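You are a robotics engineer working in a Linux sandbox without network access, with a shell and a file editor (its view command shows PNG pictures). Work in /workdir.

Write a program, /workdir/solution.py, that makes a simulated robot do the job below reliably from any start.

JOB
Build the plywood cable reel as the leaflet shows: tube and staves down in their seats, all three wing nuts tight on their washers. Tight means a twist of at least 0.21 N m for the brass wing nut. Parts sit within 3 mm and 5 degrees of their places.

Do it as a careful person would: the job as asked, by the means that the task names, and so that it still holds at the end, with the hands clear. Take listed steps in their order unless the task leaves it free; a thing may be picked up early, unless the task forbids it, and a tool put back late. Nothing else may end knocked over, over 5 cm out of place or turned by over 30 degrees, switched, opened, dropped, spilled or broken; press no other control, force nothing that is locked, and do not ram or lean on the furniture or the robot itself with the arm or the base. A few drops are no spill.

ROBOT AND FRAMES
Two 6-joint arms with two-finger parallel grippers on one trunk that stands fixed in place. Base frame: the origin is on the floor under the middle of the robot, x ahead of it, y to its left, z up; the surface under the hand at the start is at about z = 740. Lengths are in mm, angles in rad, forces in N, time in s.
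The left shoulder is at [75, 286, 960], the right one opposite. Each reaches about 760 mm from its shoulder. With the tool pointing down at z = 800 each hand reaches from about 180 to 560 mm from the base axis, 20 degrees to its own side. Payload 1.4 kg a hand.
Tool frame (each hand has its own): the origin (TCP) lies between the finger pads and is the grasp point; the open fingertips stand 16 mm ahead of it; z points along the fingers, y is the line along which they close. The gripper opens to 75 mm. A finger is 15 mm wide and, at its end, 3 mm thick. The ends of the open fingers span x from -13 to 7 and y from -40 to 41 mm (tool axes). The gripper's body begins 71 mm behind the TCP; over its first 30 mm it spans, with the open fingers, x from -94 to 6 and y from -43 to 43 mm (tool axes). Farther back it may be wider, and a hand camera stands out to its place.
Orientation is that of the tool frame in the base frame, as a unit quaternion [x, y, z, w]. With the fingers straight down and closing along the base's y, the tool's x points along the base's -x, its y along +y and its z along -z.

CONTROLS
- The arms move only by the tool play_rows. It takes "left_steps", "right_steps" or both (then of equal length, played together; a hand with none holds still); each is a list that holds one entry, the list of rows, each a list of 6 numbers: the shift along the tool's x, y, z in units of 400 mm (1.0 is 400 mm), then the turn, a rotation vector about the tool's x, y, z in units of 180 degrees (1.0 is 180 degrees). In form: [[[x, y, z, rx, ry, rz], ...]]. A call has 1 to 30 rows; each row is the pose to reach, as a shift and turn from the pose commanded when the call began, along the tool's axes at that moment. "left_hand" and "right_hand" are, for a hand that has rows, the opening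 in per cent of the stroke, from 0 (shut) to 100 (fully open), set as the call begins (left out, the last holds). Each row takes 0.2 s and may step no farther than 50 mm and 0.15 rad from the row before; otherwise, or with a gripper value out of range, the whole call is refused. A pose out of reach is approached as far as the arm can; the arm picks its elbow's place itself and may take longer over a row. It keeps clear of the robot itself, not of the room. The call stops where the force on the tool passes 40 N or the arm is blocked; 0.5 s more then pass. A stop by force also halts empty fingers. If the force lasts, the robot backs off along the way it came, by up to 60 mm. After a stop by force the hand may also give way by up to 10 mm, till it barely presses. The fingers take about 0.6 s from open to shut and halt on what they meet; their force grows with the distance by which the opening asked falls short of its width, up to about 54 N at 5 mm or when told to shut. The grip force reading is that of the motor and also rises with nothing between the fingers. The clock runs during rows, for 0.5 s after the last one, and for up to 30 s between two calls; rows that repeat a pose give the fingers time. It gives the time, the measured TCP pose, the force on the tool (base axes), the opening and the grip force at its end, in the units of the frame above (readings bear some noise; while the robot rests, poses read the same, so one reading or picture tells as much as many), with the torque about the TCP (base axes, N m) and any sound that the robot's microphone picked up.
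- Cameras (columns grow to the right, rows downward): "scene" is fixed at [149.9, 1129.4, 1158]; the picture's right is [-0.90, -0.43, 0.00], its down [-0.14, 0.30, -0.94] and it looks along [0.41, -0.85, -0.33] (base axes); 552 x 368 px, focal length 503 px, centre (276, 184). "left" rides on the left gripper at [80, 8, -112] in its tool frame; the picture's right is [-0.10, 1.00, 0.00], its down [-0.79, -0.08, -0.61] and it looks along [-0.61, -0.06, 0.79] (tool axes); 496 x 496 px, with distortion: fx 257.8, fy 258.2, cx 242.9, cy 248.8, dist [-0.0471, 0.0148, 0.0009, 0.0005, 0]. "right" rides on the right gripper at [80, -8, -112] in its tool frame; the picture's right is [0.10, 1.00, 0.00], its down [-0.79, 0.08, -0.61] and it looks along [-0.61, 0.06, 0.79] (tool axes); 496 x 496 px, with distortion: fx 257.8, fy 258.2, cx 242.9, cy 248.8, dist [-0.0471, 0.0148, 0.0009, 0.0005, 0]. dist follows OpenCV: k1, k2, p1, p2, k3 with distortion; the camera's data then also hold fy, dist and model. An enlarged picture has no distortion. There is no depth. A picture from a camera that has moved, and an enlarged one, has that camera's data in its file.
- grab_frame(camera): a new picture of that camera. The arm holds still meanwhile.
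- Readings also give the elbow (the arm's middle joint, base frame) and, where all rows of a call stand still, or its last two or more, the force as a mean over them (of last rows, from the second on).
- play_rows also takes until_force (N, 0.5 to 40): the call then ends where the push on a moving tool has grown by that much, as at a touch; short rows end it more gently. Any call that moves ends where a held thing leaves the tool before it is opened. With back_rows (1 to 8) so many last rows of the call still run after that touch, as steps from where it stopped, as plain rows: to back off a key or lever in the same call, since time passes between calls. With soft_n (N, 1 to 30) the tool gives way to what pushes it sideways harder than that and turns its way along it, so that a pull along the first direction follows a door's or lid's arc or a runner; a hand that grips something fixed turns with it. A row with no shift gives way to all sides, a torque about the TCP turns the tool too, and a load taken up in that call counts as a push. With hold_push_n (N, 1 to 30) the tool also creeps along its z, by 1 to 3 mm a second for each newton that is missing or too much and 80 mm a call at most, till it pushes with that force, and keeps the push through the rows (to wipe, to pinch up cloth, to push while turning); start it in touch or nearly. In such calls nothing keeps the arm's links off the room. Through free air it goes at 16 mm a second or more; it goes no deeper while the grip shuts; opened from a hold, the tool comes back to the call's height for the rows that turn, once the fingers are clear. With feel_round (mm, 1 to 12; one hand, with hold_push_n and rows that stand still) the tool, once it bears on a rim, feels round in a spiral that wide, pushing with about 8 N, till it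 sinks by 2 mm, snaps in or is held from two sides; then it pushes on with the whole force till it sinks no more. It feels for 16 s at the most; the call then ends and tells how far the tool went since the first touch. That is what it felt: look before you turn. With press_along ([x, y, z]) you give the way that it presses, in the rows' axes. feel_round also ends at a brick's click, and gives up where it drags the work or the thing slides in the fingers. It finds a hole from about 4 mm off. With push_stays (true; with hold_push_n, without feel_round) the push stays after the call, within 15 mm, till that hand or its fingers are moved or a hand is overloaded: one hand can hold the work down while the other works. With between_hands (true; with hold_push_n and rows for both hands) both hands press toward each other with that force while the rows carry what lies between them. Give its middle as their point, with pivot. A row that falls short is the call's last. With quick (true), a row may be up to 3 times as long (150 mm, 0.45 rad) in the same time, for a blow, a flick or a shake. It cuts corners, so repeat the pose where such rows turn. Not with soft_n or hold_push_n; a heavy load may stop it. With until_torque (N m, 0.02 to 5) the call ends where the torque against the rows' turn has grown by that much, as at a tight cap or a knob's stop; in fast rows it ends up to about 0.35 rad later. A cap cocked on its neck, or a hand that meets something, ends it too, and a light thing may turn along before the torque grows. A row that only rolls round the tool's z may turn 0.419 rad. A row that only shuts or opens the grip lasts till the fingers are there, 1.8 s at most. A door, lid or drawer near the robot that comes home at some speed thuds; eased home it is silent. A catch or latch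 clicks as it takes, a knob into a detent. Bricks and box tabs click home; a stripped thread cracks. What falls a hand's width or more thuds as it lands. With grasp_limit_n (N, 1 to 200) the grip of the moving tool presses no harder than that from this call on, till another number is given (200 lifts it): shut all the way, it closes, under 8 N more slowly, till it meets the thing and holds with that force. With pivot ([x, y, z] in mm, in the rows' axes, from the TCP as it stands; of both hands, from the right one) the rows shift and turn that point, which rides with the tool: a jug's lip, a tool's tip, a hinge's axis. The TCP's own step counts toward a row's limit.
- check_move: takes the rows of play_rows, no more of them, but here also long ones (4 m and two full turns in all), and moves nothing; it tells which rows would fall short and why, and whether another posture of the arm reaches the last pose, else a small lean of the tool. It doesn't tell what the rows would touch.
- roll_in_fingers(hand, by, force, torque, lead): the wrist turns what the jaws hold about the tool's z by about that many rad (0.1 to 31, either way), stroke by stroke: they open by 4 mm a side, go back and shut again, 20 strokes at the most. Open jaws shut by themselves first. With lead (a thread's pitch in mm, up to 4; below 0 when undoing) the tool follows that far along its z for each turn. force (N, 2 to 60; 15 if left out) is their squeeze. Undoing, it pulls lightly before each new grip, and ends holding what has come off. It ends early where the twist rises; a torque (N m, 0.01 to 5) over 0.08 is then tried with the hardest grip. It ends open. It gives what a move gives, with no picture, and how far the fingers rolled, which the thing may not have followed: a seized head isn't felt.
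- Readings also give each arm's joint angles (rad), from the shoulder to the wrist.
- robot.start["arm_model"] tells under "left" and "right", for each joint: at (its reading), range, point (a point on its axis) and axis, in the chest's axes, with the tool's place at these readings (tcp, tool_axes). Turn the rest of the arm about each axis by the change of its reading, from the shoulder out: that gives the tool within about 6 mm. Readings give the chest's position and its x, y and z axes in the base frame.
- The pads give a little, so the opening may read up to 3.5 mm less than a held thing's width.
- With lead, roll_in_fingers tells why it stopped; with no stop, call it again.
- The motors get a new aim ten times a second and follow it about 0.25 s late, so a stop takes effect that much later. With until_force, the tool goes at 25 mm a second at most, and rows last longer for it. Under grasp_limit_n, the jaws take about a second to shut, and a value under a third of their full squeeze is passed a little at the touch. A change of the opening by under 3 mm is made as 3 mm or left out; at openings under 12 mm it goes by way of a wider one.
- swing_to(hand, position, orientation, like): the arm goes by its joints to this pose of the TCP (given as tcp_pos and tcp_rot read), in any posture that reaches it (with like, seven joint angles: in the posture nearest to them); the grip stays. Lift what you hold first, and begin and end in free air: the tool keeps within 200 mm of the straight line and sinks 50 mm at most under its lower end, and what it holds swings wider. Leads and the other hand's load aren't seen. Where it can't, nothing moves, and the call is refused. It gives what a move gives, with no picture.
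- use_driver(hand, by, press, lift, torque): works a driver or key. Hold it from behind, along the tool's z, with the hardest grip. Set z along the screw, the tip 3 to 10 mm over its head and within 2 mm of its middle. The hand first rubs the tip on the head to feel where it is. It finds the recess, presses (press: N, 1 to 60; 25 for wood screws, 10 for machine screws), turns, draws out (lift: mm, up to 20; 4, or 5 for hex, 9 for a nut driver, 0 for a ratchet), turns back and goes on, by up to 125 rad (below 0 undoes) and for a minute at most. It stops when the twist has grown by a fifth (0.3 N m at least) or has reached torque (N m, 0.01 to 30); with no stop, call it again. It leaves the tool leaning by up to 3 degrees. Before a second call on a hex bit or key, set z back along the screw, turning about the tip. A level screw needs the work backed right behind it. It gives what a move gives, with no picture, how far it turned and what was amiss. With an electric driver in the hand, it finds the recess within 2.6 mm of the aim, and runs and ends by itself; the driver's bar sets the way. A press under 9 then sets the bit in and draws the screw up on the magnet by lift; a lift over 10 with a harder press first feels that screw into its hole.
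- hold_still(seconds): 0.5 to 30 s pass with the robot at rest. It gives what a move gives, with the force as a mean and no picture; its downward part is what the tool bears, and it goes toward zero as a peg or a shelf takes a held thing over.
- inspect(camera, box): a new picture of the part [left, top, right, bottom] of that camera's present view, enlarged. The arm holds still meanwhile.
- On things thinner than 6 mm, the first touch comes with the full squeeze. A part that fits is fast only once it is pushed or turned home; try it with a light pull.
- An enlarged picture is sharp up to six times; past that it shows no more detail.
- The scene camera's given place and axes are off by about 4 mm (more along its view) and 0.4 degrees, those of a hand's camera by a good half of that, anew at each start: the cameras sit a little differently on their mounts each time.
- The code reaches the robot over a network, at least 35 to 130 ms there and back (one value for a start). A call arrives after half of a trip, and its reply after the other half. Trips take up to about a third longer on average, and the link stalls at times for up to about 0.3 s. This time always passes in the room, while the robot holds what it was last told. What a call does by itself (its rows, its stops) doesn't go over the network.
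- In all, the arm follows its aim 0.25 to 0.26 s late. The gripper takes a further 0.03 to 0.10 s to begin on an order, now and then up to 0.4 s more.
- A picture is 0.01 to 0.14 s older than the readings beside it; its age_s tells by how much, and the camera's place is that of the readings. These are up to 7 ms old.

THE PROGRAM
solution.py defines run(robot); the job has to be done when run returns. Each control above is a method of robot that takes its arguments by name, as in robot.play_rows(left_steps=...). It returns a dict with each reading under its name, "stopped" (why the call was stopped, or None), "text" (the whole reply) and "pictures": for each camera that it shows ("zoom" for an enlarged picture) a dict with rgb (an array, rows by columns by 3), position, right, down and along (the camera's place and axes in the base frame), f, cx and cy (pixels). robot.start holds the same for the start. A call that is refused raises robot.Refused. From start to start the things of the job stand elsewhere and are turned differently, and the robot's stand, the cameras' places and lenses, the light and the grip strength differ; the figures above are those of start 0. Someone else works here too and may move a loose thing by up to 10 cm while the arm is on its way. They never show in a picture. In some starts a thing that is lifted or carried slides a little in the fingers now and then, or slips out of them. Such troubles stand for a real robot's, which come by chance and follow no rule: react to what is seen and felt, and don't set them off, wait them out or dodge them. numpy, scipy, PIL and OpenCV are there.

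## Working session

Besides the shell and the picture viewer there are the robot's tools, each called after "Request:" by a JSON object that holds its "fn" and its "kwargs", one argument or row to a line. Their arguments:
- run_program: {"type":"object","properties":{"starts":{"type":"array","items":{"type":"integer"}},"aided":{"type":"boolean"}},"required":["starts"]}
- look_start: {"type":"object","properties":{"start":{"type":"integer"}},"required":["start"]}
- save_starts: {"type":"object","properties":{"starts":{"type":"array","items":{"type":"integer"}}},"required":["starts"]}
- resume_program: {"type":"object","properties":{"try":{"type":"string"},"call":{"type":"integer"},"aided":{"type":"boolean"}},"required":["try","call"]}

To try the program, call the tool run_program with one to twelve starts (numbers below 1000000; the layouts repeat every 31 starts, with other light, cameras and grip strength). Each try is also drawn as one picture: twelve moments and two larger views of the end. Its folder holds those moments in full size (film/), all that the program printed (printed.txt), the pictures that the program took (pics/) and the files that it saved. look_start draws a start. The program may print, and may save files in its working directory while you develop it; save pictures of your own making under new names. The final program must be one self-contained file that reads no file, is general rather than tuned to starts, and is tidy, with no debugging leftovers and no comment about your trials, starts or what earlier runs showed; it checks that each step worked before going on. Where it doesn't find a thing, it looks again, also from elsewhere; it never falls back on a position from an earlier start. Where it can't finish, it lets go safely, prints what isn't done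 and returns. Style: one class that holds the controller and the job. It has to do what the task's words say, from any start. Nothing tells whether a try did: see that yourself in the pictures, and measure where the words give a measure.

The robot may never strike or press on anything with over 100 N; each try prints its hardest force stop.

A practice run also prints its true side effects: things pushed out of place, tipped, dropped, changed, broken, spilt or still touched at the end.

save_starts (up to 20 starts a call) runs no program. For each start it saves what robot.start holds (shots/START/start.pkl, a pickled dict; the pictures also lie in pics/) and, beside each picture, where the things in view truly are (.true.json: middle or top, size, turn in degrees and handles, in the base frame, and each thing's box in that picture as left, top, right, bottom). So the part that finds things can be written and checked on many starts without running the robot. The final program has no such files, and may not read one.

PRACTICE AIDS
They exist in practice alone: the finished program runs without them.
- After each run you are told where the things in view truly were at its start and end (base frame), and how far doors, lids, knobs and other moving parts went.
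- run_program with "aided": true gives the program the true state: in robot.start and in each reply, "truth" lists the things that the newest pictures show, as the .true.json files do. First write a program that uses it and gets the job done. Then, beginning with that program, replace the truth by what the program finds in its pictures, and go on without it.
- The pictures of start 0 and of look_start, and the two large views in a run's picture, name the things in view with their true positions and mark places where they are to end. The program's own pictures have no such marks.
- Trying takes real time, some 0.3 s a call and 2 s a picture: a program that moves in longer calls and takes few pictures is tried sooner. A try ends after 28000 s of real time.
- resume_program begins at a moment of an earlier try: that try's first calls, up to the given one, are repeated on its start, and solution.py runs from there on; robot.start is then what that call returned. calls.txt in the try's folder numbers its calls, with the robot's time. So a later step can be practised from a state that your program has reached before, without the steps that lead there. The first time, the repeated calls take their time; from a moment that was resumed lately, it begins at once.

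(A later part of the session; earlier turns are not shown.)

```bash
cd /workdir; cat src/e_look.py
```

```text
    # ------------------------------------------------------------ looking

    def shoot(self, camera, points=None):
        """Takes a picture; with points of the room, an enlarged one of just these."""
        if points is None:
            picture = self.robot.grab_frame(camera=camera)["pictures"][camera]
        else:
            lens = self.lenses[camera]
            pixels = np.clip(project(lens, carry(invert(self.pose(camera + " camera")), points)), 0, lens.size)
            low, high = pixels.min(0) - 12, pixels.max(0) + 12
            half = lens.size / 2 * np.clip(((high - low) / lens.size).max(), 1 / 5, 1)
            middle = np.clip((low + high) / 2, half, lens.size - half)
            frame = [int(x) for x in (*(middle - half), *(middle + half))]
            picture = self.robot.inspect(camera=camera, box=frame)["pictures"]["zoom"]
        view = make_view(camera, picture)
        if camera in SIDE:
            arm, stated = self.arms[camera], invert(self.arms[camera].base) @ stated_pose(picture)
            arm.pictures += 1
            arm.mount = arm.mount @ twist(untwist(invert(arm_frames(arm.q)[6] @ arm.mount) @ stated) / arm.pictures)
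            self.note_joints(camera, arm_joints(stated @ invert(arm.mount)))
        view.joints = {hand: (arm.q, arm.way.copy()) for hand, arm in self.arms.items()}
        self.orient(view)
        view.hidden = self.robot_mask(view)
        if points is None:
            self.whites[camera] = self.table_colour(view)
        view.white = self.whites[camera]
        return view

    def orient(self, view):
        view.pose, slope = self.linearised(view.camera + " camera")
        view.up, view.spread = view.pose[2, :3], slope @ self.covariance @ slope.T

    def revisit(self, views):
        """Yields earlier pictures, each with the estimate set to the posture in which it was taken."""
        present = {hand: (arm.q, arm.way) for hand, arm in self.arms.items()}

        def assume(joints):
            for hand, (q, way) in joints.items():
                self.set_joints(hand, q)
                self.arms[hand].way = way.copy()

        try:
            for view in views:
                assume(view.joints)
                self.orient(view)
                yield view
        finally:
            assume(present)

    def robot_mask(self, view):
        mask = np.zeros(view.size[::-1], np.uint8)
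        for hand, arm in self.arms.items():
            tool = invert(view.pose) @ self.pose(hand)
            for piece in gripper_pieces(arm.opening):
                corners = carry(tool, piece)
                if corners[:, 2].max() > 10:
                    cv2.fillConvexPoly(mask, cv2.convexHull(np.clip(project(view, corners), -3e4, 3e4).astype(np.int32)), 1)
            if hand != view.camera:
                balls = self.arm_balls(hand, self.true_joints(hand, arm.q)[None], arm.opening)[0]
                balls = balls[balls[:, 3] > 8.9]
                for place, radius in zip(carry(invert(view.pose), balls[:, :3]), balls[:, 3]):
                    if place[2] > radius:
                        cv2.circle(mask, project(view, place).astype(int).tolist(), int(radius * view.f / place[2]), 1, -1)
        grow = 2 * int(np.clip(view.f / 90, 3, 16)) + 1
        return cv2.dilate(mask, np.ones((grow, grow), np.uint8)) > 0

    def table_colour(self, view):
        """The colour of the bare table, which the camera's cast and brightness are judged by."""
        x, y = np.meshgrid(np.arange(320, 760, 10.0), np.arange(-450, 700, 10.0))
        row, column, shown = pixel_at(view, project(view, carry(invert(view.pose), np.c_[x.ravel(), y.ravel(), np.full(x.size, TABLE)])))
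        if shown.sum() < 50:
            return self.whites.get(view.camera, np.median(view.smooth, axis=(0, 1)))
        colours = view.smooth[row[shown], column[shown]]
        grey = colours[np.ptp(colours, axis=1) < 0.3 * colours.max(1)]
        return np.median(grey if len(grey) > 30 else colours, axis=0)

    def visible_edges(self, view, name, shape, pose):
        """The edges of the shape, at a pose in the camera's frame, that nothing known hides."""
        edges = shape.edges[facing(shape.edges, invert(pose)[:3, 3]) & distinct(view, shape.edges, pose)]
        edges = edges[pixel_at(view, project(view, carry(pose, edges[:, 0])))[2]]
        blockers = [(shape, pose)] + [(self.things[other].shape, invert(view.pose) @ self.pose(other))
                                      for other in self.others(name)]
        for blocker, where in blockers:
            starts = carry(invert(where) @ pose, edges[:, 0] + 0.25 * (edges[:, 2] + edges[:, 3]))
            edges = edges[unblocked(starts, invert(where)[:3, 3], blocker)]
        return edges

    def measure(self, view, name, shape, pose, spread):
        """Fits the shape near a pose in the camera's frame. Gives None where too little of it is in sight."""
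        edges = self.visible_edges(view, name, shape, pose)
        if len(edges) < 12:
            return None
        scale = view.f / norm(spot(pose, shape.centre))
        lever = np.c_[np.ones((1, 3)), np.full((1, 3), shape.radius * 0.7)]
        about = adjoint(shift(*-shape.centre))
        doubt = np.sqrt(np.linalg.eigvalsh(lever.T * (about @ spread @ about.T) * lever).max())
        estimate = np.zeros(6)
        if doubt * scale > 2.5 and doubt > 0.7:
            sample = shape.edges if np.trace(spread[3:, 3:]) > 0.2 ** 2 else edges
            sample = sample[self.rng.permutation(len(sample))[:260]]
            estimate = anneal(lambda twists, tolerance: match(view, shape, sample, pose @ twist(twists), tolerance)[0],
                              shape, spread, max(0.5, 1.5 / scale), self.rng)[0]
            edges = self.visible_edges(view, name, shape, pose @ twist(estimate))
            if len(edges) < 12:
                return SimpleNamespace(quality=0.0, surprise=0.0, count=0, edges=edges, good=np.zeros(len(edges), bool), pose=pose)
        estimate, information, good = fit_edges(view, shape, edges, pose, spread, estimate, np.clip(2 * doubt * scale, 3, 7))
        fitted = pose @ twist(estimate)
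        quality = good.mean() * np.clip(0.3 + 1.4 * colour_share(view, shape, fitted, edges), 0, 1)
        return SimpleNamespace(pose=fitted, twist=estimate, information=information, edges=edges, good=good,
                               count=good.sum(), quality=quality, surprise=estimate @ np.linalg.solve(spread, estimate))

    def observe(self, view, name, slack=None):
        """Corrects the estimate by what the picture shows of a thing, allowing for the covariance slack if need be.

        Gives True where the thing is seen, False where it should be and is not, None where it is hidden.
        """
        shape, frame = self.things[name].shape, view.camera + " camera"
        self.orient(view)
        pose, slope = self.relative(name, frame)
        spread = slope @ self.covariance @ slope.T + np.diag(PICTURE_NOISE ** 2)
        fit, extra = self.measure(view, name, shape, pose, spread), 0.0
        if fit is None:
            return None
        if slack is not None and (fit.quality < 0.8 or fit.surprise > 20):
            wider = self.measure(view, name, shape, pose, spread + slack)
            if wider and (wider.quality > fit.quality + 0.08 or fit.surprise > 30):
                fit, extra = wider, slack
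        self.note_fit(view, name, fit)
        if fit.quality < 0.5 or fit.surprise > 45:
            return None if len(fit.edges) < 30 else False
        self.loosen(name, extra)
        known = np.linalg.solve(spread + extra, fit.twist)
        measured = fit.pose @ twist(np.linalg.solve(fit.information + 0.02 * np.linalg.inv(spread + extra), known))
        self.absorb(name, frame, measured, fit.information)
        return True

    def slack(self, name):
        """How far a thing may have gone from its estimate unnoticed: in the fingers, in its seat, or lying loose."""
        thing, pose = self.things[name], self.pose(name)
        if self.nodes[name].parent in SIDE:
            A = adjoint(invert(self.nodes[name].pose))
            return A @ np.diag(np.square([3, 1, 3, 0.03, 0.12, 0.05])) @ A.T
        if thing.kind == "rod":
            return None
        if thing.seat is not None:
            return self.room_spread(name, pose, 0.6, 0.5, 0.005, 0.8 if thing.kind == "nut" else 0.01)
        return self.room_spread(name, pose, 5, 0.3, 0.004, 8 / thing.shape.radius if thing.shape.period else 0.002)

    def look(self, camera, names, points=None):
        """Observes things in a picture of some points, by default of the first thing. Gives what was seen of each."""
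        if points is None:
            outline = carry(self.pose(names[0]), self.things[names[0]].shape.outline)
            points = np.vstack([outline + shift for shift in 12 * np.r_[np.eye(3), -np.eye(3)]])
        view = self.shoot(camera, points)
        return {name: self.observe(view, name, self.slack(name)) for name in names}

    def note_fit(self, view, name, fit):
        pass

    def room_spread(self, name, pose, level, height, tilt, yaw):
        """The covariance of a thing at a pose whose centre may be off by these deviations in the room's axes."""
        shape = self.shapes[kind_of(name)]
        A = adjoint(invert(pose) @ shift(*spot(pose, shape.centre)))
        return A @ np.diag(np.square([level, level, height, tilt, tilt, yaw])) @ A.T

    def register(self, name, pose, spread, parent=None):
        kind = kind_of(name)
        failed = self.things[name].failed if name in self.things else []
        self.things[name] = SimpleNamespace(kind=kind, shape=self.shapes[kind], lost=False, seat=None, grasp=None,
                                            failed=failed)
        self.anchor(name, parent, pose, spread)

    # ------------------------------------------------------------ finding things

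    def others(self, name):
        return [other for other, thing in self.things.items() if other != name and not thing.lost]

    def explained(self, view, name, floor):
        """The pixels that other known things cover, as far as they stand out over a floor."""
        mask = np.zeros(view.size[::-1], np.uint8)
        for other in self.others(name):
            shape = self.things[other].shape
            if shape.colour is not None:
                for part in shape.parts:
                    places = carry(self.pose(other), part)
                    corners = carry(invert(view.pose), places)
                    if corners[:, 2].min() > 10 and (floor < TABLE + 50 or places[:, 2].max() > floor + 5):
                        cv2.fillConvexPoly(mask, cv2.convexHull(np.rint(project(view, corners)).astype(np.int32)), 1)
        return cv2.dilate(mask, np.ones((5, 5), np.uint8)) > 0

    def overlaps(self, name, pose):
        inside = carry(pose, self.shapes[kind_of(name)].inside)
        return any(np.mean(self.things[other].shape.distance(carry(invert(self.pose(other)), inside)) < 0.5) > 0.25
                   for other in self.others(name))

    def vote(self, views, name, points, colour, doubt, floor=TABLE):
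        """The share of the pictures that show a colour at points of the room; one where they are covered counts as doubt."""
        votes, voters = np.zeros(points.size // 3, np.float32), np.full(points.size // 3, 0.3, np.float32)
        for view in views:
            row, column, shown = pixel_at(view, project(view, carry(invert(view.pose), points.reshape(-1, 3))))
            covered = self.explained(view, name, floor)[row, column]
            votes += shown * ~covered * colour_maps(view)[colour, row, column]
            voters += shown * np.where(covered, doubt, 1.0)
        return (votes / voters).reshape(points.shape[:-1])

    def likely_places(self, views, name, rest, floor, near=None, reach=np.inf):
        """Poses on a level surface at which the pictures agree on the colour and outline of a thing, best first."""
        shape = self.shapes[kind_of(name)]
        xs, ys = MAP_AXES
        if near is not None:
            xs, ys = (axis[np.abs(axis - middle) < reach + shape.radius] for axis, middle in zip((xs, ys), near))
        if min(len(xs), len(ys)) < 3:
            return []
        grid = np.stack(np.meshgrid(xs, ys, indexing="ij"), -1)
        centred = shift(*-spot(rest, shape.centre)[:2]) @ rest
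        inside, around = (carry(centred, points) for points in (shape.inside, shape.around))
        heights = np.unique(np.round(inside[:, 2] / 30), return_inverse=True)[1]
        levels = np.array([inside[heights == i, 2].mean() for i in range(heights.max() + 1)])
        around = around[np.abs(around[:, 2, None] - levels).min(1) < 6]
        points = np.array([np.dstack([grid, np.full(grid.shape[:2], floor + level)]) for level in levels])
        layers, size = self.vote(views, name, points, shape.colour, 0.3, floor) ** 1.5, int(shape.radius / 4) + 6
        yaws = np.arange(0, 2 * PI, PI / 12) if shape.radius > 30 and shape.period > 3 else np.zeros(1)
        scores = np.zeros((len(yaws),) + grid.shape[:2])
        for i, yaw in enumerate(yaws):
            kernels = np.zeros((len(levels), 2 * size + 1, 2 * size + 1), np.float32)
            for points, weight in ((inside, 1.0), (around, -0.6)):
                cells = np.rint(carry(turn("z", yaw), points)[:, :2] / 4).astype(int) + size
                np.add.at(kernels, (np.abs(points[:, 2, None] - levels).argmin(1), *cells.T), weight / max(1, len(points)))
            scores[i] = sum(cv2.filter2D(a, -1, k, borderType=cv2.BORDER_REPLICATE) for a, k in zip(layers, kernels))
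        best = ndimage.gaussian_filter(scores.max(0), 0.7)
        peaks = np.argwhere((best == ndimage.maximum_filter(best, max(5, int(shape.radius / 10)))) & (best > 0.03))
        if not len(peaks):
            return []
        peaks = peaks[np.argsort(-best[tuple(peaks.T)])[:40]]
        poses = np.array([shift(*grid[i, j], floor) @ turn("z", yaws[scores[:, i, j].argmax()]) @ centred for i, j in peaks])
        fits, shares = np.array([match(view, shape, shape.edges[::3], invert(view.pose) @ poses, 2 + shape.radius / 20)
                                 for view in views]).transpose(1, 0, 2)
        merits = best[tuple(peaks.T)] * ((fits * shares).sum(0) / (shares.sum(0) + 0.5)) ** 2
        return [pose for pose in poses[np.argsort(-merits)] if not self.overlaps(name, pose)]

    def best_views(self, views, name, pose, count):
        """The pictures that show most of a thing at a pose."""
        shape = self.shapes[kind_of(name)]
        merits = []
        for view in views:
            seen = invert(view.pose) @ pose
            share = len(self.visible_edges(view, name, shape, seen)) / max(1, facing(shape.edges, invert(seen)[:3, 3]).sum())
            steep = 0.4 + abs(unit(view.pose[:3, 3] - pose[:3, 3])[2])
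            merits.append(share ** 2 * steep * view.f / norm(spot(seen, shape.centre)) * (share > 0.25))
        return [views[i] for i in np.argsort(merits)[::-1][:count] if merits[i] > 0.1 * max(merits)]

    def try_place(self, views, name, pose, level, height, tilt):
        """Fits a thing of unknown turn near a pose to the pictures that show it best. Gives the quality and the pose."""
        shape = self.shapes[kind_of(name)]
        views = self.best_views(views, name, pose, 3)
        round_about = shape.period < 3
        yaw = 0.002 if round_about else 0.3 if shape.radius > 30 else 1.8
        sample = shape.edges[self.rng.permutation(len(shape.edges))[:300]]
        best = 0.0, pose

        def spread(view, pose, *deviations):
            A = adjoint(invert(pose) @ view.pose)
            return self.room_spread(name, pose, *deviations) + A @ view.spread @ A.T

        for first in views[:2]:
            seen = invert(first.pose) @ pose
            finest = max(0.5, 1.5 * norm(seen[:3, 3]) / first.f)

            def score(twists, tolerance):
                value, share = match(first, shape, sample, seen @ twist(twists), tolerance)
                return value * np.minimum(1, 3 * share)

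            seen = seen @ twist(anneal(score, shape, spread(first, pose, level, height, tilt, yaw), finest, self.rng, 300)[0])
            if round_about and shape.period:
                turned = seen @ turn("z", np.arange(0, shape.period, 0.025))
                seen = turned[match(first, shape, shape.edges, turned, 1.5 * finest)[0].argmax()]
            found, qualities = first.pose @ seen, []
            for view in sorted(views, key=lambda view: view is not first):
                fit = self.measure(view, name, shape, invert(view.pose) @ found,
                                   spread(view, found, 2.5, max(1.5, height / 2), max(0.015, tilt / 3), 0.04))
                qualities.append(fit.quality if fit else 0.0)
                if view is first and fit:
                    found = view.pose @ fit.pose
            best = max(best, (float(np.mean(qualities) + np.median(qualities)) / 2, found), key=lambda result: result[0])
            if best[0] > 0.75:
                break
        return best

    def find(self, views, name, stances, near=None, reach=np.inf, least=0.55):
        """Searches the pictures for a thing in each of some stances (rest, height of the floor, looseness of its tilt)."""
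        shape = self.shapes[kind_of(name)]
        best = SimpleNamespace(quality=0.0)
        for rest, floor, tilt in stances:
            height = 1.0 + 60 * tilt
            for guess in self.likely_places(views, name, rest, floor, near, reach)[:4]:
                quality, pose = self.try_place(views, name, guess, 4 + shape.radius / 15, height, tilt)
                if quality > best.quality and not self.overlaps(name, pose):
                    best = SimpleNamespace(quality=quality, pose=pose, rest=rest, floor=floor, tilt=tilt, height=height)
                if best.quality > 0.75:
                    break
            if best.quality > 0.8:
                break
        self.note_find(name, best)
        if best.quality < least:
            return False
        pose = best.pose if best.tilt > 0.05 else standing(shape, best.pose, best.rest, best.floor)
        self.register(name, pose, self.room_spread(name, pose, 12, best.height / 2, best.tilt, 0.08))
        for view in self.revisit(self.best_views(views, name, pose, 9)):
            self.observe(view, name)
        for view in self.revisit(views):
            self.orient(view)
        return True

    def note_find(self, name, best):
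        pass

    def map_table(self, views):
        """Notes where the table is, and where the top flange's rest may stand on it."""
        cells = np.stack(np.meshgrid(*MAP_AXES, [TABLE], indexing="ij"), -1)[:, :, 0]
        under = {name: thing.shape.distance(carry(invert(self.pose(name)), cells + (self.centre(name)[2] - TABLE) * UP))
                 for name, thing in self.things.items() if not thing.lost}
        table = (self.vote(views, None, cells, BARE, 0.0) > 0.45) | (np.min(list(under.values()), 0) < 14)
        wood = np.minimum(*(self.vote(views, None, cells + height * UP, WOOD, 0.1) for height in (15, 24))) > 0.4
        wood = ndimage.binary_opening(wood & (under["top"] < 130), iterations=1) | (norm((cells - self.centre("top"))[..., :2]) < 120)
        table = ndimage.binary_opening(ndimage.binary_fill_holes(ndimage.binary_closing(table | wood, iterations=3)), iterations=4)
        self.inland = ndimage.distance_transform_edt(np.pad(table, 1))[1:-1, 1:-1] * MAP_STEP
        self.off_rest, self.off_back = (
            (ndimage.distance_transform_edt(~area) - ndimage.distance_transform_edt(area)) * MAP_STEP
            for area in (wood, ~table & (cells[..., 0] > 620) & (np.abs(cells[..., 1] - 150) < 600)))

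    def place_board(self):
        """The washers lie in a row on ribs, on the far half of their board."""
        places = np.array([self.centre(name) for name in self.others(None) if kind_of(name) == "washer"])
        middle = (places.max(0) + places.min(0)) / 2
        row = places[places[:, 1].argmax()] - places[places[:, 1].argmin()]
        pose = shift(*middle[:2], TABLE) @ turn("z", np.arctan2(-row[0], row[1])) @ shift(-35)
        self.register("board", pose, self.room_spread("board", pose, 1, 0.5, 0.002, 0.01))
```

```bash
cd /workdir; cat src/f_move.py src/g_plan.py
```

```text
    # ------------------------------------------------------------ moving

    def solve(self, hand, tools):
        """The joint readings at which the tool truly stands at a pose, or at each of many."""
        true = arm_joints(invert(self.nodes[hand + " base"].pose) @ tools)
        reachable = np.isfinite(true).all(-1)
        q = true.copy()
        for _ in range(3 if true.size < 3000 else 1):
            q[reachable] += true[reachable] - self.true_joints(hand, q[reachable])
        return q

    def lag_terms(self, hand, q, way):
        """What the command must lead a joint by is made of a bias, friction, friction from weight, and the load's pull."""
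        own, carried = weight_torques(q, *self.load(hand))
        return np.stack(np.broadcast_arrays(1.0, way, way * np.abs(own + carried), -carried / STIFFNESS), -1)

    def lead(self, hand, q, way):
        """The command that holds the joints at q, or just turns them the given ways."""
        return q + dot(self.lag_terms(hand, q, way), self.arms[hand].lag)

    def send(self, commands, opening=None, **options):
        """Plays rows of joint commands, for one hand or both."""
        rows = {}
        for hand, joints in commands.items():
            rows[hand], last = [], self.arms[hand].command
            for q in np.clip(joints, LOWEST + 0.004, HIGHEST - 0.004):
                step = untwist(invert(arm_frames(last)[6]) @ arm_frames(q)[6])
                pieces = int(max(norm(step[:3]) / 48, norm(step[3:]) / 0.143) / (3 if options.get("quick") else 1)) + 1
                rows[hand] += [last + (q - last) * (i + 1) / pieces for i in range(pieces)]
                last = q
        length = max(map(len, rows.values()))
        rows = {hand: np.array(joints + joints[-1:] * (length - len(joints))) for hand, joints in rows.items()}
        if opening is not None:
            options.update({hand + "_hand": float(np.clip(opening / 0.75, 0, 100)) for hand in rows})
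        for first in range(0, length, 30):
            for hand, joints in rows.items():
                arm, joints = self.arms[hand], joints[first:first + 30]
                steps = untwist(invert(arm_frames(arm.command)[6]) @ arm_frames(joints)[6])
                options[hand + "_steps"] = [(steps / [400, 400, 400, PI, PI, PI]).tolist()]
                arm.command = joints[-1]
            reply = self.robot.play_rows(**options)
            self.read(reply)
            if reply["stopped"] or "out of reach" in reply["text"]:
                for hand in rows:
                    self.resync(hand)
                raise Trouble("the move was cut short: " + (reply["stopped"] or "out of reach"))

    def play(self, paths, free=True, press=0.0, focus=np.zeros(3), **options):
        """Moves the hands along paths of joint readings, bearing down with a force at a point of the tool.

        In free air the joints' lag is learned from the outcome.
        """
        commands = {}
        for hand, path in paths.items():
            ways, way, last = [], np.zeros(6), self.arms[hand].q
            for q in path:
                turning = np.abs(q - last) > PLAY
                way, last = np.where(turning, np.sign(q - last), way), np.where(turning, q, last)
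                ways.append(way)
            path = np.vstack([path, path[-1:]])
            bearing = weight_torques(path, press / 9.81, focus)[1] / STIFFNESS
            commands[hand] = self.lead(hand, path, np.array(ways + ways[-1:])) + bearing
        paths = {hand: np.vstack([self.arms[hand].q, path]) for hand, path in paths.items()}
        self.send(commands, **options)
        for hand, path in paths.items():
            arm = self.arms[hand]
            for j in range(6):
                far = path[np.abs(path[:, j] - path[-1, j]) > 0.02, j]
                if len(far) and abs(arm.q[j] - far[-1]) > 0.01:
                    arm.way[j] = np.sign(arm.q[j] - far[-1])
                    arm.extra[j] = 0
                    if free:
                        self.learn_lag(hand, j)

    def read(self, reply):
        for hand, arm in self.arms.items():
            self.note_joints(hand, self.joint_reading(reply, hand))
            arm.opening = reply[hand + "_opening"]

    def note_joints(self, hand, q):
        arm = self.arms[hand]
        moved = np.abs(q - arm.q) > 0.0007
        arm.way = np.clip(arm.way + moved * (q - arm.q) / PLAY, -1, 1)
        if moved.any():
            self.set_joints(hand, q)
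        arm.q = q

    def learn_lag(self, hand, j):
        arm = self.arms[hand]
        terms = self.lag_terms(hand, arm.q, arm.way)[j]
        arm.lag_spread[j] += np.diag(np.square([0.001, 0.0003, 0, 0]))
        lever = arm.lag_spread[j] @ terms
        gain = lever / (terms @ lever + 0.004 ** 2)
        arm.lag[j] += gain * np.clip(arm.command[j] - arm.q[j] - terms @ arm.lag[j], -0.03, 0.03)
        arm.lag_spread[j] -= np.outer(gain, lever)

    def resync(self, hand):
        """After a stop the robot's own command is unknown; a swing to where the hand stands sets it again."""
        arm = self.arms[hand]
        arm.command = arm.q
        for height in (0, 3, 8):
            command = self.lead(hand, arm.q, 0.0)
            tool = shift(z=height) @ arm.base @ arm_frames(np.clip(command, LOWEST + 0.01, HIGHEST - 0.01))[6]
            try:
                reply = self.robot.swing_to(hand=hand, position=tool[:3, 3].tolist(),
                                            orientation=Rotation.from_matrix(tool[:3, :3]).as_quat().tolist())
            except self.robot.Refused:
                continue
            self.read(reply)
            arm.command = arm.q if reply["stopped"] else arm_joints(invert(arm.base) @ tool)
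            if not reply["stopped"]:
                return

    def glide(self, hand, waypoints, step=7.0, **options):
        """Moves the tool along straight lines, by about step mm a row."""
        tools, last = [], self.pose(hand)
        for goal in waypoints:
            move = untwist(invert(last) @ goal)
            count = int(max(norm(move[:3]), 200 * norm(move[3:])) / step) + 1
            tools += list(last @ twist(np.linspace(0, 1, count + 1)[1:, None] * move))
            last = goal
        path = self.solve(hand, np.array(tools))
        if joint_slack(path).min() < -0.02:
            raise Trouble("a pose is out of reach")
        self.play({hand: path}, **options)

    def nudge(self, hand, wanted):
        """Turns sticking joints by a few mrad, with a short pulse beyond their friction, and learns what that takes."""
        arm = self.arms[hand]
        before, way = arm.q, np.sign(wanted)
        side, each = (way > 0).astype(int), np.arange(6)
        pulse = self.lead(hand, before, 1.25 * way) + way * arm.extra[each, side] + wanted / PULSE_GAIN
        self.send({hand: np.array([pulse, self.lead(hand, before + wanted, 0.0)])})
        got = way * (arm.q - before)
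        short = (np.abs(wanted) - got) / PULSE_GAIN
        arm.extra[each, side] += np.abs(way) * np.where(got < 0.0005, np.clip(short, 0.003, 0.008), 0.35 * short)
        arm.extra = np.clip(arm.extra, -0.012, 0.025)

    def offsets(self, hand, goal, focus):
        """The shift and turn (room axes) from a point of the tool to its goal, and how the joints move that point."""
        tool = self.pose(hand)
        A = adjoint(invert(shift(*spot(tool, focus))) @ tool)
        return A @ untwist(invert(tool) @ goal), A @ arm_screws(self.true_joints(hand, self.arms[hand].q))

    def settle(self, hand, goal, allowed, focus=np.zeros(3), tries=7):
        """Brings a point of the tool to its goal within what is allowed in level, height, tilt and yaw.

        Where no height is given, it brings the point to where a turn of the shoulder alone lowers it onto the goal.
        Gives how many corrections that took.
        """
        level, height, tilt, yaw = allowed
        weights = 1 / np.array([level, level, height or 1, tilt, tilt, yaw])
        for count in range(tries):
            error, slope = self.offsets(hand, goal, focus)
            if height is None:
                if not 0.3 * POISE < -error[2] < 2 * POISE:
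                    self.lower(hand, -error[2] - POISE, focus)
                    continue
                share = slope[:, 1] / slope[2, 1]
                error, slope = error - share * error[2], slope - np.outer(share, slope[2])
            error, slope = weights * error, weights[:, None] * slope
            if max(norm(error[:2]), abs(error[2]), norm(error[3:5]), abs(error[5])) < 1:
                return count
            steps = np.linalg.pinv(slope * JOINT_SETS[:, None], 1e-6) @ error * JOINT_SETS
            noise = norm(slope.T) * 0.6 * (PULSE_NOISE * JOINT_SETS + 0.2 * np.abs(steps))
            step = steps[np.argmin(norm(steps @ slope.T - error) ** 2 + norm(noise) ** 2)]
            if np.abs(step).max() > 0.025:
                self.play({hand: self.arms[hand].q + np.array([step / 2, step])})
            else:
                self.nudge(hand, step * 0.014 / max(0.014, np.abs(step).max()))
        return tries

    def poised(self, hand, goal):
        """The pose a little above the goal from which a turn of the shoulder alone lowers the tool onto it."""
        base = self.nodes[hand + " base"].pose
        true = arm_joints(invert(base) @ goal)
        if joint_slack(true) < -0.2:
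            raise Trouble("a pose is out of reach")
        true[1] -= POISE / (norm((goal - base)[:2, 3]) - 20)
        return base @ arm_frames(true)[6]

    def lower(self, hand, depth, focus=np.zeros(3)):
        """Lowers a point of the tool by the shoulder alone, so that friction keeps the other joints where they are."""
        angle = -depth / self.offsets(hand, self.pose(hand), focus)[1][2, 1]
        shares = np.minimum(np.arange(1, abs(depth) / 4 + 2) * 4 / abs(depth), 1)
        shoulder = np.eye(6)[1]
        self.send({hand: self.lead(hand, self.arms[hand].q + shares[:, None] * angle * shoulder, np.sign(angle) * shoulder)})

    def relax(self, hand):
        """Takes all push out of the arm."""
        self.send({hand: self.lead(hand, self.arms[hand].q[None], 0.0)})

    def set_jaws(self, hand, opening, force=200):
        self.send({hand: self.arms[hand].command[None]}, opening, grasp_limit_n=force)

    def paced(self, corners, first=12.0, last=8.0, fastest=42.0):
        """Rows along straight lines in joint space, short near both ends; a radian counts as 330 mm."""
        fine = np.vstack([corners[:1]] + [np.linspace(a, b, 21)[1:] for a, b in zip(corners, corners[1:])])
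        tools = arm_frames(fine)[6]
        steps = untwist(invert(tools[:-1]) @ tools[1:])
        along = np.r_[0, np.cumsum(np.maximum(norm(steps[:, :3]), 330 * norm(steps[:, 3:])) + 1e-6)]
        rate = 1 / np.minimum(np.minimum(first + along, last + (along[-1] - along)), fastest)
        time = np.r_[0, np.cumsum(np.diff(along) * (rate[1:] + rate[:-1]) / 2)]
        moments = np.linspace(0, time[-1], int(time[-1] + 0.7) + 2)[1:] if time[-1] > 1 else time[-1:]
        return np.array([np.interp(moments, time, joint) for joint in fine.T]).T

    def move(self, hand, goal, opening=None):
        """Brings the joints through free air to the given readings."""
        if joint_slack(goal) < 0:
            raise Trouble("a pose is out of reach")
        self.play({hand: self.route(hand, goal, max(self.arms[hand].opening, opening or 0))}, opening=opening)

    def park(self, hand):
        heading = 0.6 * SIDE[hand]
        goal = arm_joints(pointing(polar(250, heading, 40), heading, 0.2))
        if np.abs(goal - self.arms[hand].q).max() > 0.1:
            self.move(hand, goal)

    def travel(self, hand, tool, opening=None):
        """Brings the tool through free air to a pose, with the other arm out of the way."""
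        self.park(OTHER[hand])
        self.move(hand, self.solve(hand, tool), opening)

    # ------------------------------------------------------------ planning

    def arm_balls(self, hand, true, opening):
        """Balls (x, y, z, radius) in the room that cover the arm, for each of many true joint positions."""
        base = self.nodes[hand + " base"].pose
        frames = [base @ frame for frame in arm_frames(true)]
        gripper = gripper_balls(hand, round(opening))
        places = [carry(frames[6], gripper[:, :3])] + [spot(frames[i], np.array(at))[:, None] for i, at, _ in ARM_BALLS]
        radii = np.r_[gripper[:, 3], [radius for _, _, radius in ARM_BALLS]]
        return np.dstack([np.concatenate(places, 1), np.tile(radii, (len(true), 1))])

    def gaps(self, hand, q, opening, ignore=(), held=None, both_arms=False):
        """The least gap between the arm and each obstacle (rows), for each of many joint readings (columns)."""
        true = self.true_joints(hand, q)
        tools = self.nodes[hand + " base"].pose @ arm_frames(true)[6]
        balls = self.arm_balls(hand, true, opening)
        places, radii = balls[..., :3], balls[..., 3]
        radii = radii + 0.04 * np.clip(norm(places - spot(tools, FINGERTIP * UP)[:, None]) - 15, 0, 300)
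        outer = np.r_[np.ones(balls.shape[1] - len(ARM_BALLS)), [link > 2 for link, _, _ in ARM_BALLS]] > 0
        gaps = [(places[..., 0] - radii - PLATFORM_FRONT)[:, outer].min(1)]
        if held is not None:
            outline = self.things[held].shape.outline
            points = carry(tools @ self.nodes[held].pose, outline[::len(outline) // 150 + 1])
            places, radii = np.concatenate([places, points], 1), np.c_[radii, np.zeros(points.shape[:2])]
            gaps.append(points[..., 0].min(1) - PLATFORM_FRONT)
        cells, heights = map_cells(places), places[..., 2] - TABLE
        fields = [heights, np.maximum(self.off_rest[cells], heights - REST_HEIGHT), self.off_back[cells] + 10]
        for name in self.others(held):
            if not {name, self.nodes[name].parent} & {hand, *ignore}:
                shape, local = self.things[name].shape, carry(invert(self.pose(name)), places)
                field = norm(local - np.clip(local, shape.low, shape.high))
                near = field < radii + 40
                field[near] = shape.distance(local[near])
                fields.append(field)
        if both_arms:
            other, arm = OTHER[hand], self.arms[OTHER[hand]]
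            balls = self.arm_balls(other, self.true_joints(other, arm.q)[None], arm.opening)[0]
            fields += [norm(places - ball[:3]) - ball[3] - 10 for ball in balls[balls[:, 3] > 12]]
        return np.array(gaps + [(field - radii).min(1) for field in fields])

    def route(self, hand, goal, opening):
        """Rows of joint readings that lead through free air to the goal."""
        arm = self.arms[hand]
        ends = np.array([arm.q, goal])

        def room(q):
            return self.gaps(hand, q, opening, held=arm.held, both_arms=True).min(0)

        def length(a, b):
            return norm((a - b) * JOINT_LEVERS)

        least = np.minimum(0.6 * room(ends), room(ends) - 1.5)

        def too_close(q):
            return room(q) < np.minimum(TRANSIT_GAP, (least + 0.12 * length(q[:, None], ends)).min(1))

        lifts = np.array([[0, -1, 0, 1, 0, 0], [0, -1, 1, 0, 0, 0], [0, -1, 0.5, 0.5, 0, 0], [0, -0.5, -0.5, 1, 0, 0]])
        detours = (np.array([0.1, 0.22, 0.4, 0.7])[:, None, None] * lifts).reshape(-1, 6)
        vias = (np.linspace(*ends, 4)[:, None] + detours).reshape(-1, 6)
        for _ in range(3):
            vias = np.clip(vias, LOWEST + 0.06, HIGHEST - 0.06)
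            nodes = np.vstack([ends, vias[~too_close(vias)]])
            costs, checked = length(nodes[:, None], nodes) + 30, set()
            while True:
                distances, before = dijkstra(costs, indices=0, return_predecessors=True)
                if np.isinf(distances[1]) or len(checked) > 400:
                    break
                chain = [1]
                while chain[0]:
                    chain.insert(0, before[chain[0]])
                legs = [leg for leg in zip(chain, chain[1:]) if leg not in checked]
                if not legs:
                    return self.paced(nodes[chain])
                for a, b in legs:
                    checked.add((a, b))
                    if too_close(np.linspace(nodes[a], nodes[b], int(costs[a, b] / 14) + 2)[1:-1]).any():
                        costs[a, b] = costs[b, a] = np.inf
                        break
            vias = np.vstack([nodes[2:], vias + self.rng.normal(size=vias.shape) * [0.3, 0.2, 0.2, 0.3, 0.3, 0.3]])
        raise Trouble(f"no free way for the {hand} arm")

    def approach(self, name, pose, grasp):
        """Poses of the tool on the way to a grasp of the thing at a pose."""
        tool = pose @ grasp
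        back = unit(UP - tool[:3, 2])
        if self.things[name].kind == "top":
            back = pose[:3, 2]
        return [shift(*back * distance) @ tool for distance in (HOVER, 0.4 * HOVER, 0)]

    def entry(self, name, seat):
        """The poses through which a part goes into its seat."""
        steps = SEATINGS[self.things[name].kind].entry
        return [seat @ shift(out, 0, up) for out, up in steps]

    def path_cost(self, hand, name, tools, opening, ignore=()):
        """What it costs to pass through each of many series of tool poses: near obstacles or near the joints' ends."""
        q = self.solve(hand, tools)
        slack = joint_slack(q).min(1)
        costs, fine = np.full(len(tools), np.inf), slack > 0.035
        if fine.any():
            gaps = self.gaps(hand, q[fine].reshape(-1, 6), opening, ignore).reshape(-1, fine.sum(), tools.shape[1]).min(2)
            crowding = 3 * (np.clip(1 - gaps / 10, 0, 2) ** 2).sum(0)
            costs[fine] = np.where(gaps.min(0) > -1.2, crowding + strain(slack[fine]), np.inf)
        return costs

    def room_at(self, places, name):
        """How far level places are from the table's edges, the rest, the way kept for the reel and other things."""
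        cells = map_cells(places)
        rooms = [self.inland[cells], self.off_rest[cells]]
        for other in self.others(name):
            if self.nodes[other].parent is None:
                outline = carry(self.pose(other), self.things[other].shape.outline)[:, :2]
                planes = ConvexHull(outline).equations
                rooms.append((places[..., :2] @ planes[:, :2].T + planes[:, 2]).max(-1))
        if self.kept is not None:
            rooms.append(segment_distance(places[..., :2], *self.kept) - SWEEP)
        return np.min(rooms, 0)

    def spots(self, name):
        """Where a thing may be set down: the poses as released, the poses it then comes to, and their costs."""
        thing = self.things[name]
        shape, yaws = thing.shape, turn("z", HEADINGS[::2] + self.rng.uniform(0, PI / 6))
        rest = shape.rests[0]
        if thing.kind == "nut":
            rest = max(shape.rests, key=lambda rest: rest[2, :3] @ self.pose(name)[2, :3])
        rest = shift(*-spot(rest, shape.centre)[:2]) @ rest
        places = np.c_[self.rng.uniform((200, -480), (580, 520), (900, 2)), np.full(900, TABLE)]
        room = self.room_at(places, name) - norm(carry(rest, shape.outline)[:, :2]).max()
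        fees = 3 * np.clip(1 - room / 70, 0, 1) + norm(places - self.centre(name)) / 300
        chosen = []
        for i in np.argsort(fees):
            if room[i] > 14 and len(chosen) < 45 and all(norm(places[i] - places[j]) > 45 for j in chosen):
                chosen.append(i)
        gets = (shift(*places[chosen].T)[:, None] @ yaws @ rest).reshape(-1, 4, 4)
        puts, fees = shift(z=RIB * (thing.kind == "washer")) @ gets, np.repeat(fees[chosen], len(yaws))
        if thing.kind == "nut" and self.things["top"].seat is not None:
            places = polar(100.0, (THIRDS[:, None] + [0.6, 1.05, 1.5]).ravel())
            upright = self.pose("top") @ (shift(*places.T)[:, None] @ turn("z", HEADINGS)).reshape(-1, 4, 4)
            for tilt in (0.0, 0.2, 0.32, 0.45):
                tilted = upright @ shift(7) @ turn("y", tilt) @ shift(-7)
                puts, gets = np.vstack([puts, tilted]), np.vstack([gets, upright])
                fees = np.r_[fees, np.full(len(upright), 8 * tilt)]
        return puts, gets, fees

    def plan(self, name, seats):
        """The first move of the cheapest chain of picks and puts that brings a thing to one of the seats.

        Without seats, any free spot will do. Gives the hand, the grasp, the pose to bring it to, and whether that ends it.
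        """
        thing, holder = self.things[name], self.nodes[name].parent
        grasps, hands = list(thing.shape.grasps), list(SIDE)
        if holder in SIDE:
            grasps.append(SimpleNamespace(**{**vars(thing.grasp), "pose": invert(self.nodes[name].pose)}))
        puts, gets, fees = self.spots(name)
        staging = 0 if seats is None else len(puts)
        if seats is not None:
            puts, fees = np.vstack([puts, seats]), np.r_[fees, np.zeros(len(seats))]
        gets = np.vstack([self.pose(name)[None], gets[:staging]])
        poses, ups, floors, finals, costs = (np.array([getattr(grasp, key) for grasp in grasps])
                                             for key in ("pose", "up", "floor", "final", "cost"))
        rough = np.array([grasp.width is None for grasp in grasps])
        get_costs, put_costs = (np.array([self.reach_cost(hand, nodes[:, None] @ poses) for hand in hands])
                                for nodes in (gets, puts))
        if thing.kind == "nut" and seats is not None:
            put_costs[:, staging:] += [self.reach_cost(hand, self.stroke(seats)[-1][:, None] @ poses) for hand in hands]
        get_costs[:, floors & (gets[:, 2, :3] @ ups.T < 0.97)] = np.inf
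        put_costs[:, rough & (puts[:, 2, :3] @ ups.T < 0.99)] = np.inf
        if seats is not None:
            put_costs[:, staging:, ~finals] = np.inf
        np.add.at(costs, thing.failed, 4.0)
        get_checked, put_checked = np.zeros(get_costs.shape, bool), np.zeros(put_costs.shape, bool)
        if holder in SIDE:
            get_costs[:, 0], get_costs[..., -1], get_checked[:, 0] = np.inf, np.inf, True
            get_costs[hands.index(holder), 0, -1] = 0

        def check(table, checked, h, node, totals, pose, seated):
            picks = [g for g in np.argsort(totals)[:10] if np.isfinite(totals[g]) and not checked[h, node, g]]
            for opening in {grasps[g].opening for g in picks}:
                batch = [g for g in picks if grasps[g].opening == opening]
                table[h, node, batch] = self.move_cost(hands[h], name, pose, poses[batch], opening, seated)
                checked[h, node, batch] = True

        for _ in range(600):
            values = fees + np.where(np.arange(len(puts)) < staging, np.inf, 0.0)
            for _ in range(4):
                onward = put_costs + values[:, None]
                totals = get_costs + costs + onward.min(1)[:, None]
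                values[:staging] = fees[:staging] + totals[:, 1:].min((0, 2)) + REGRASP_COST
            if np.isinf(totals[:, 0].min()):
                break
            chain, node = [], 0
            while not chain or chain[-1][3] < staging and len(chain) < 5:
                h, g = np.unravel_index(totals[:, node].argmin(), totals[:, node].shape)
                chain.append((h, g, node, onward[h, :, g].argmin()))
                node = chain[-1][3] + 1
            if all(get_checked[h, node, g] and put_checked[h, target, g] for h, g, node, target in chain):
                h, g, _, target = chain[0]
                self.chain = [(hands[h], g, round(totals[h, node, g], 1), puts[target][:3, 3].round()) for h, g, node, target in chain]
                return SimpleNamespace(hand=hands[h], grasp=grasps[g], index=g, place=puts[target], last=target >= staging,
                                       result=gets[target + 1] if target < staging else puts[target])
            for h, g, node, target in chain:
                if not get_checked[h, node, g]:
                    check(get_costs, get_checked, h, node, totals[h, node], gets[node], False)
                if not put_checked[h, target, g]:
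                    check(put_costs, put_checked, h, target, get_costs[h, node] + costs + onward[h, target], puts[target],
                          seats is not None and target >= staging)
        raise Trouble(f"no way to move the {name}")

    def reach_cost(self, hand, tools):
        """A quick guess of what it costs to hold the tool at each of many poses."""
        true = arm_joints(invert(self.nodes[hand + " base"].pose) @ tools)
        slack = joint_slack(true - self.arms[hand].errors[0])
        return np.where(slack > 0.02, strain(slack), np.inf)

    def move_cost(self, hand, name, pose, grasps, opening, seated):
        """What it costs to come to a thing at a pose, or to its seat, with each of some grasps and to leave it again."""
        entry = self.entry(name, pose) if seated else [pose]
        tools = np.array([[step @ grasp for step in entry[:-1]] + self.approach(name, entry[-1], grasp) for grasp in grasps])
        costs = self.path_cost(hand, name, tools, opening, [name]) + self.own_cost(name, grasps, opening)
        if seated and self.things[name].kind == "nut":
            costs += self.path_cost(hand, name, self.stroke(entry[1])[None] @ grasps[:, None], opening, [name])
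        return costs

    def own_cost(self, name, grasps, opening):
        """Infinite where the open gripper would touch the thing that it is to grasp."""
        balls = gripper_balls("left", round(opening))
        gaps = self.things[name].shape.distance(carry(grasps, balls[:, :3])) - balls[:, 3]
        return np.where(gaps.min(1) > -1.2, 0.0, np.inf)

    def stroke(self, start):
        """The poses of a nut during its first half turn onto the thread."""
        return np.array([start @ turn("z", -angle) for angle in np.linspace(0, PI, 6)])
```

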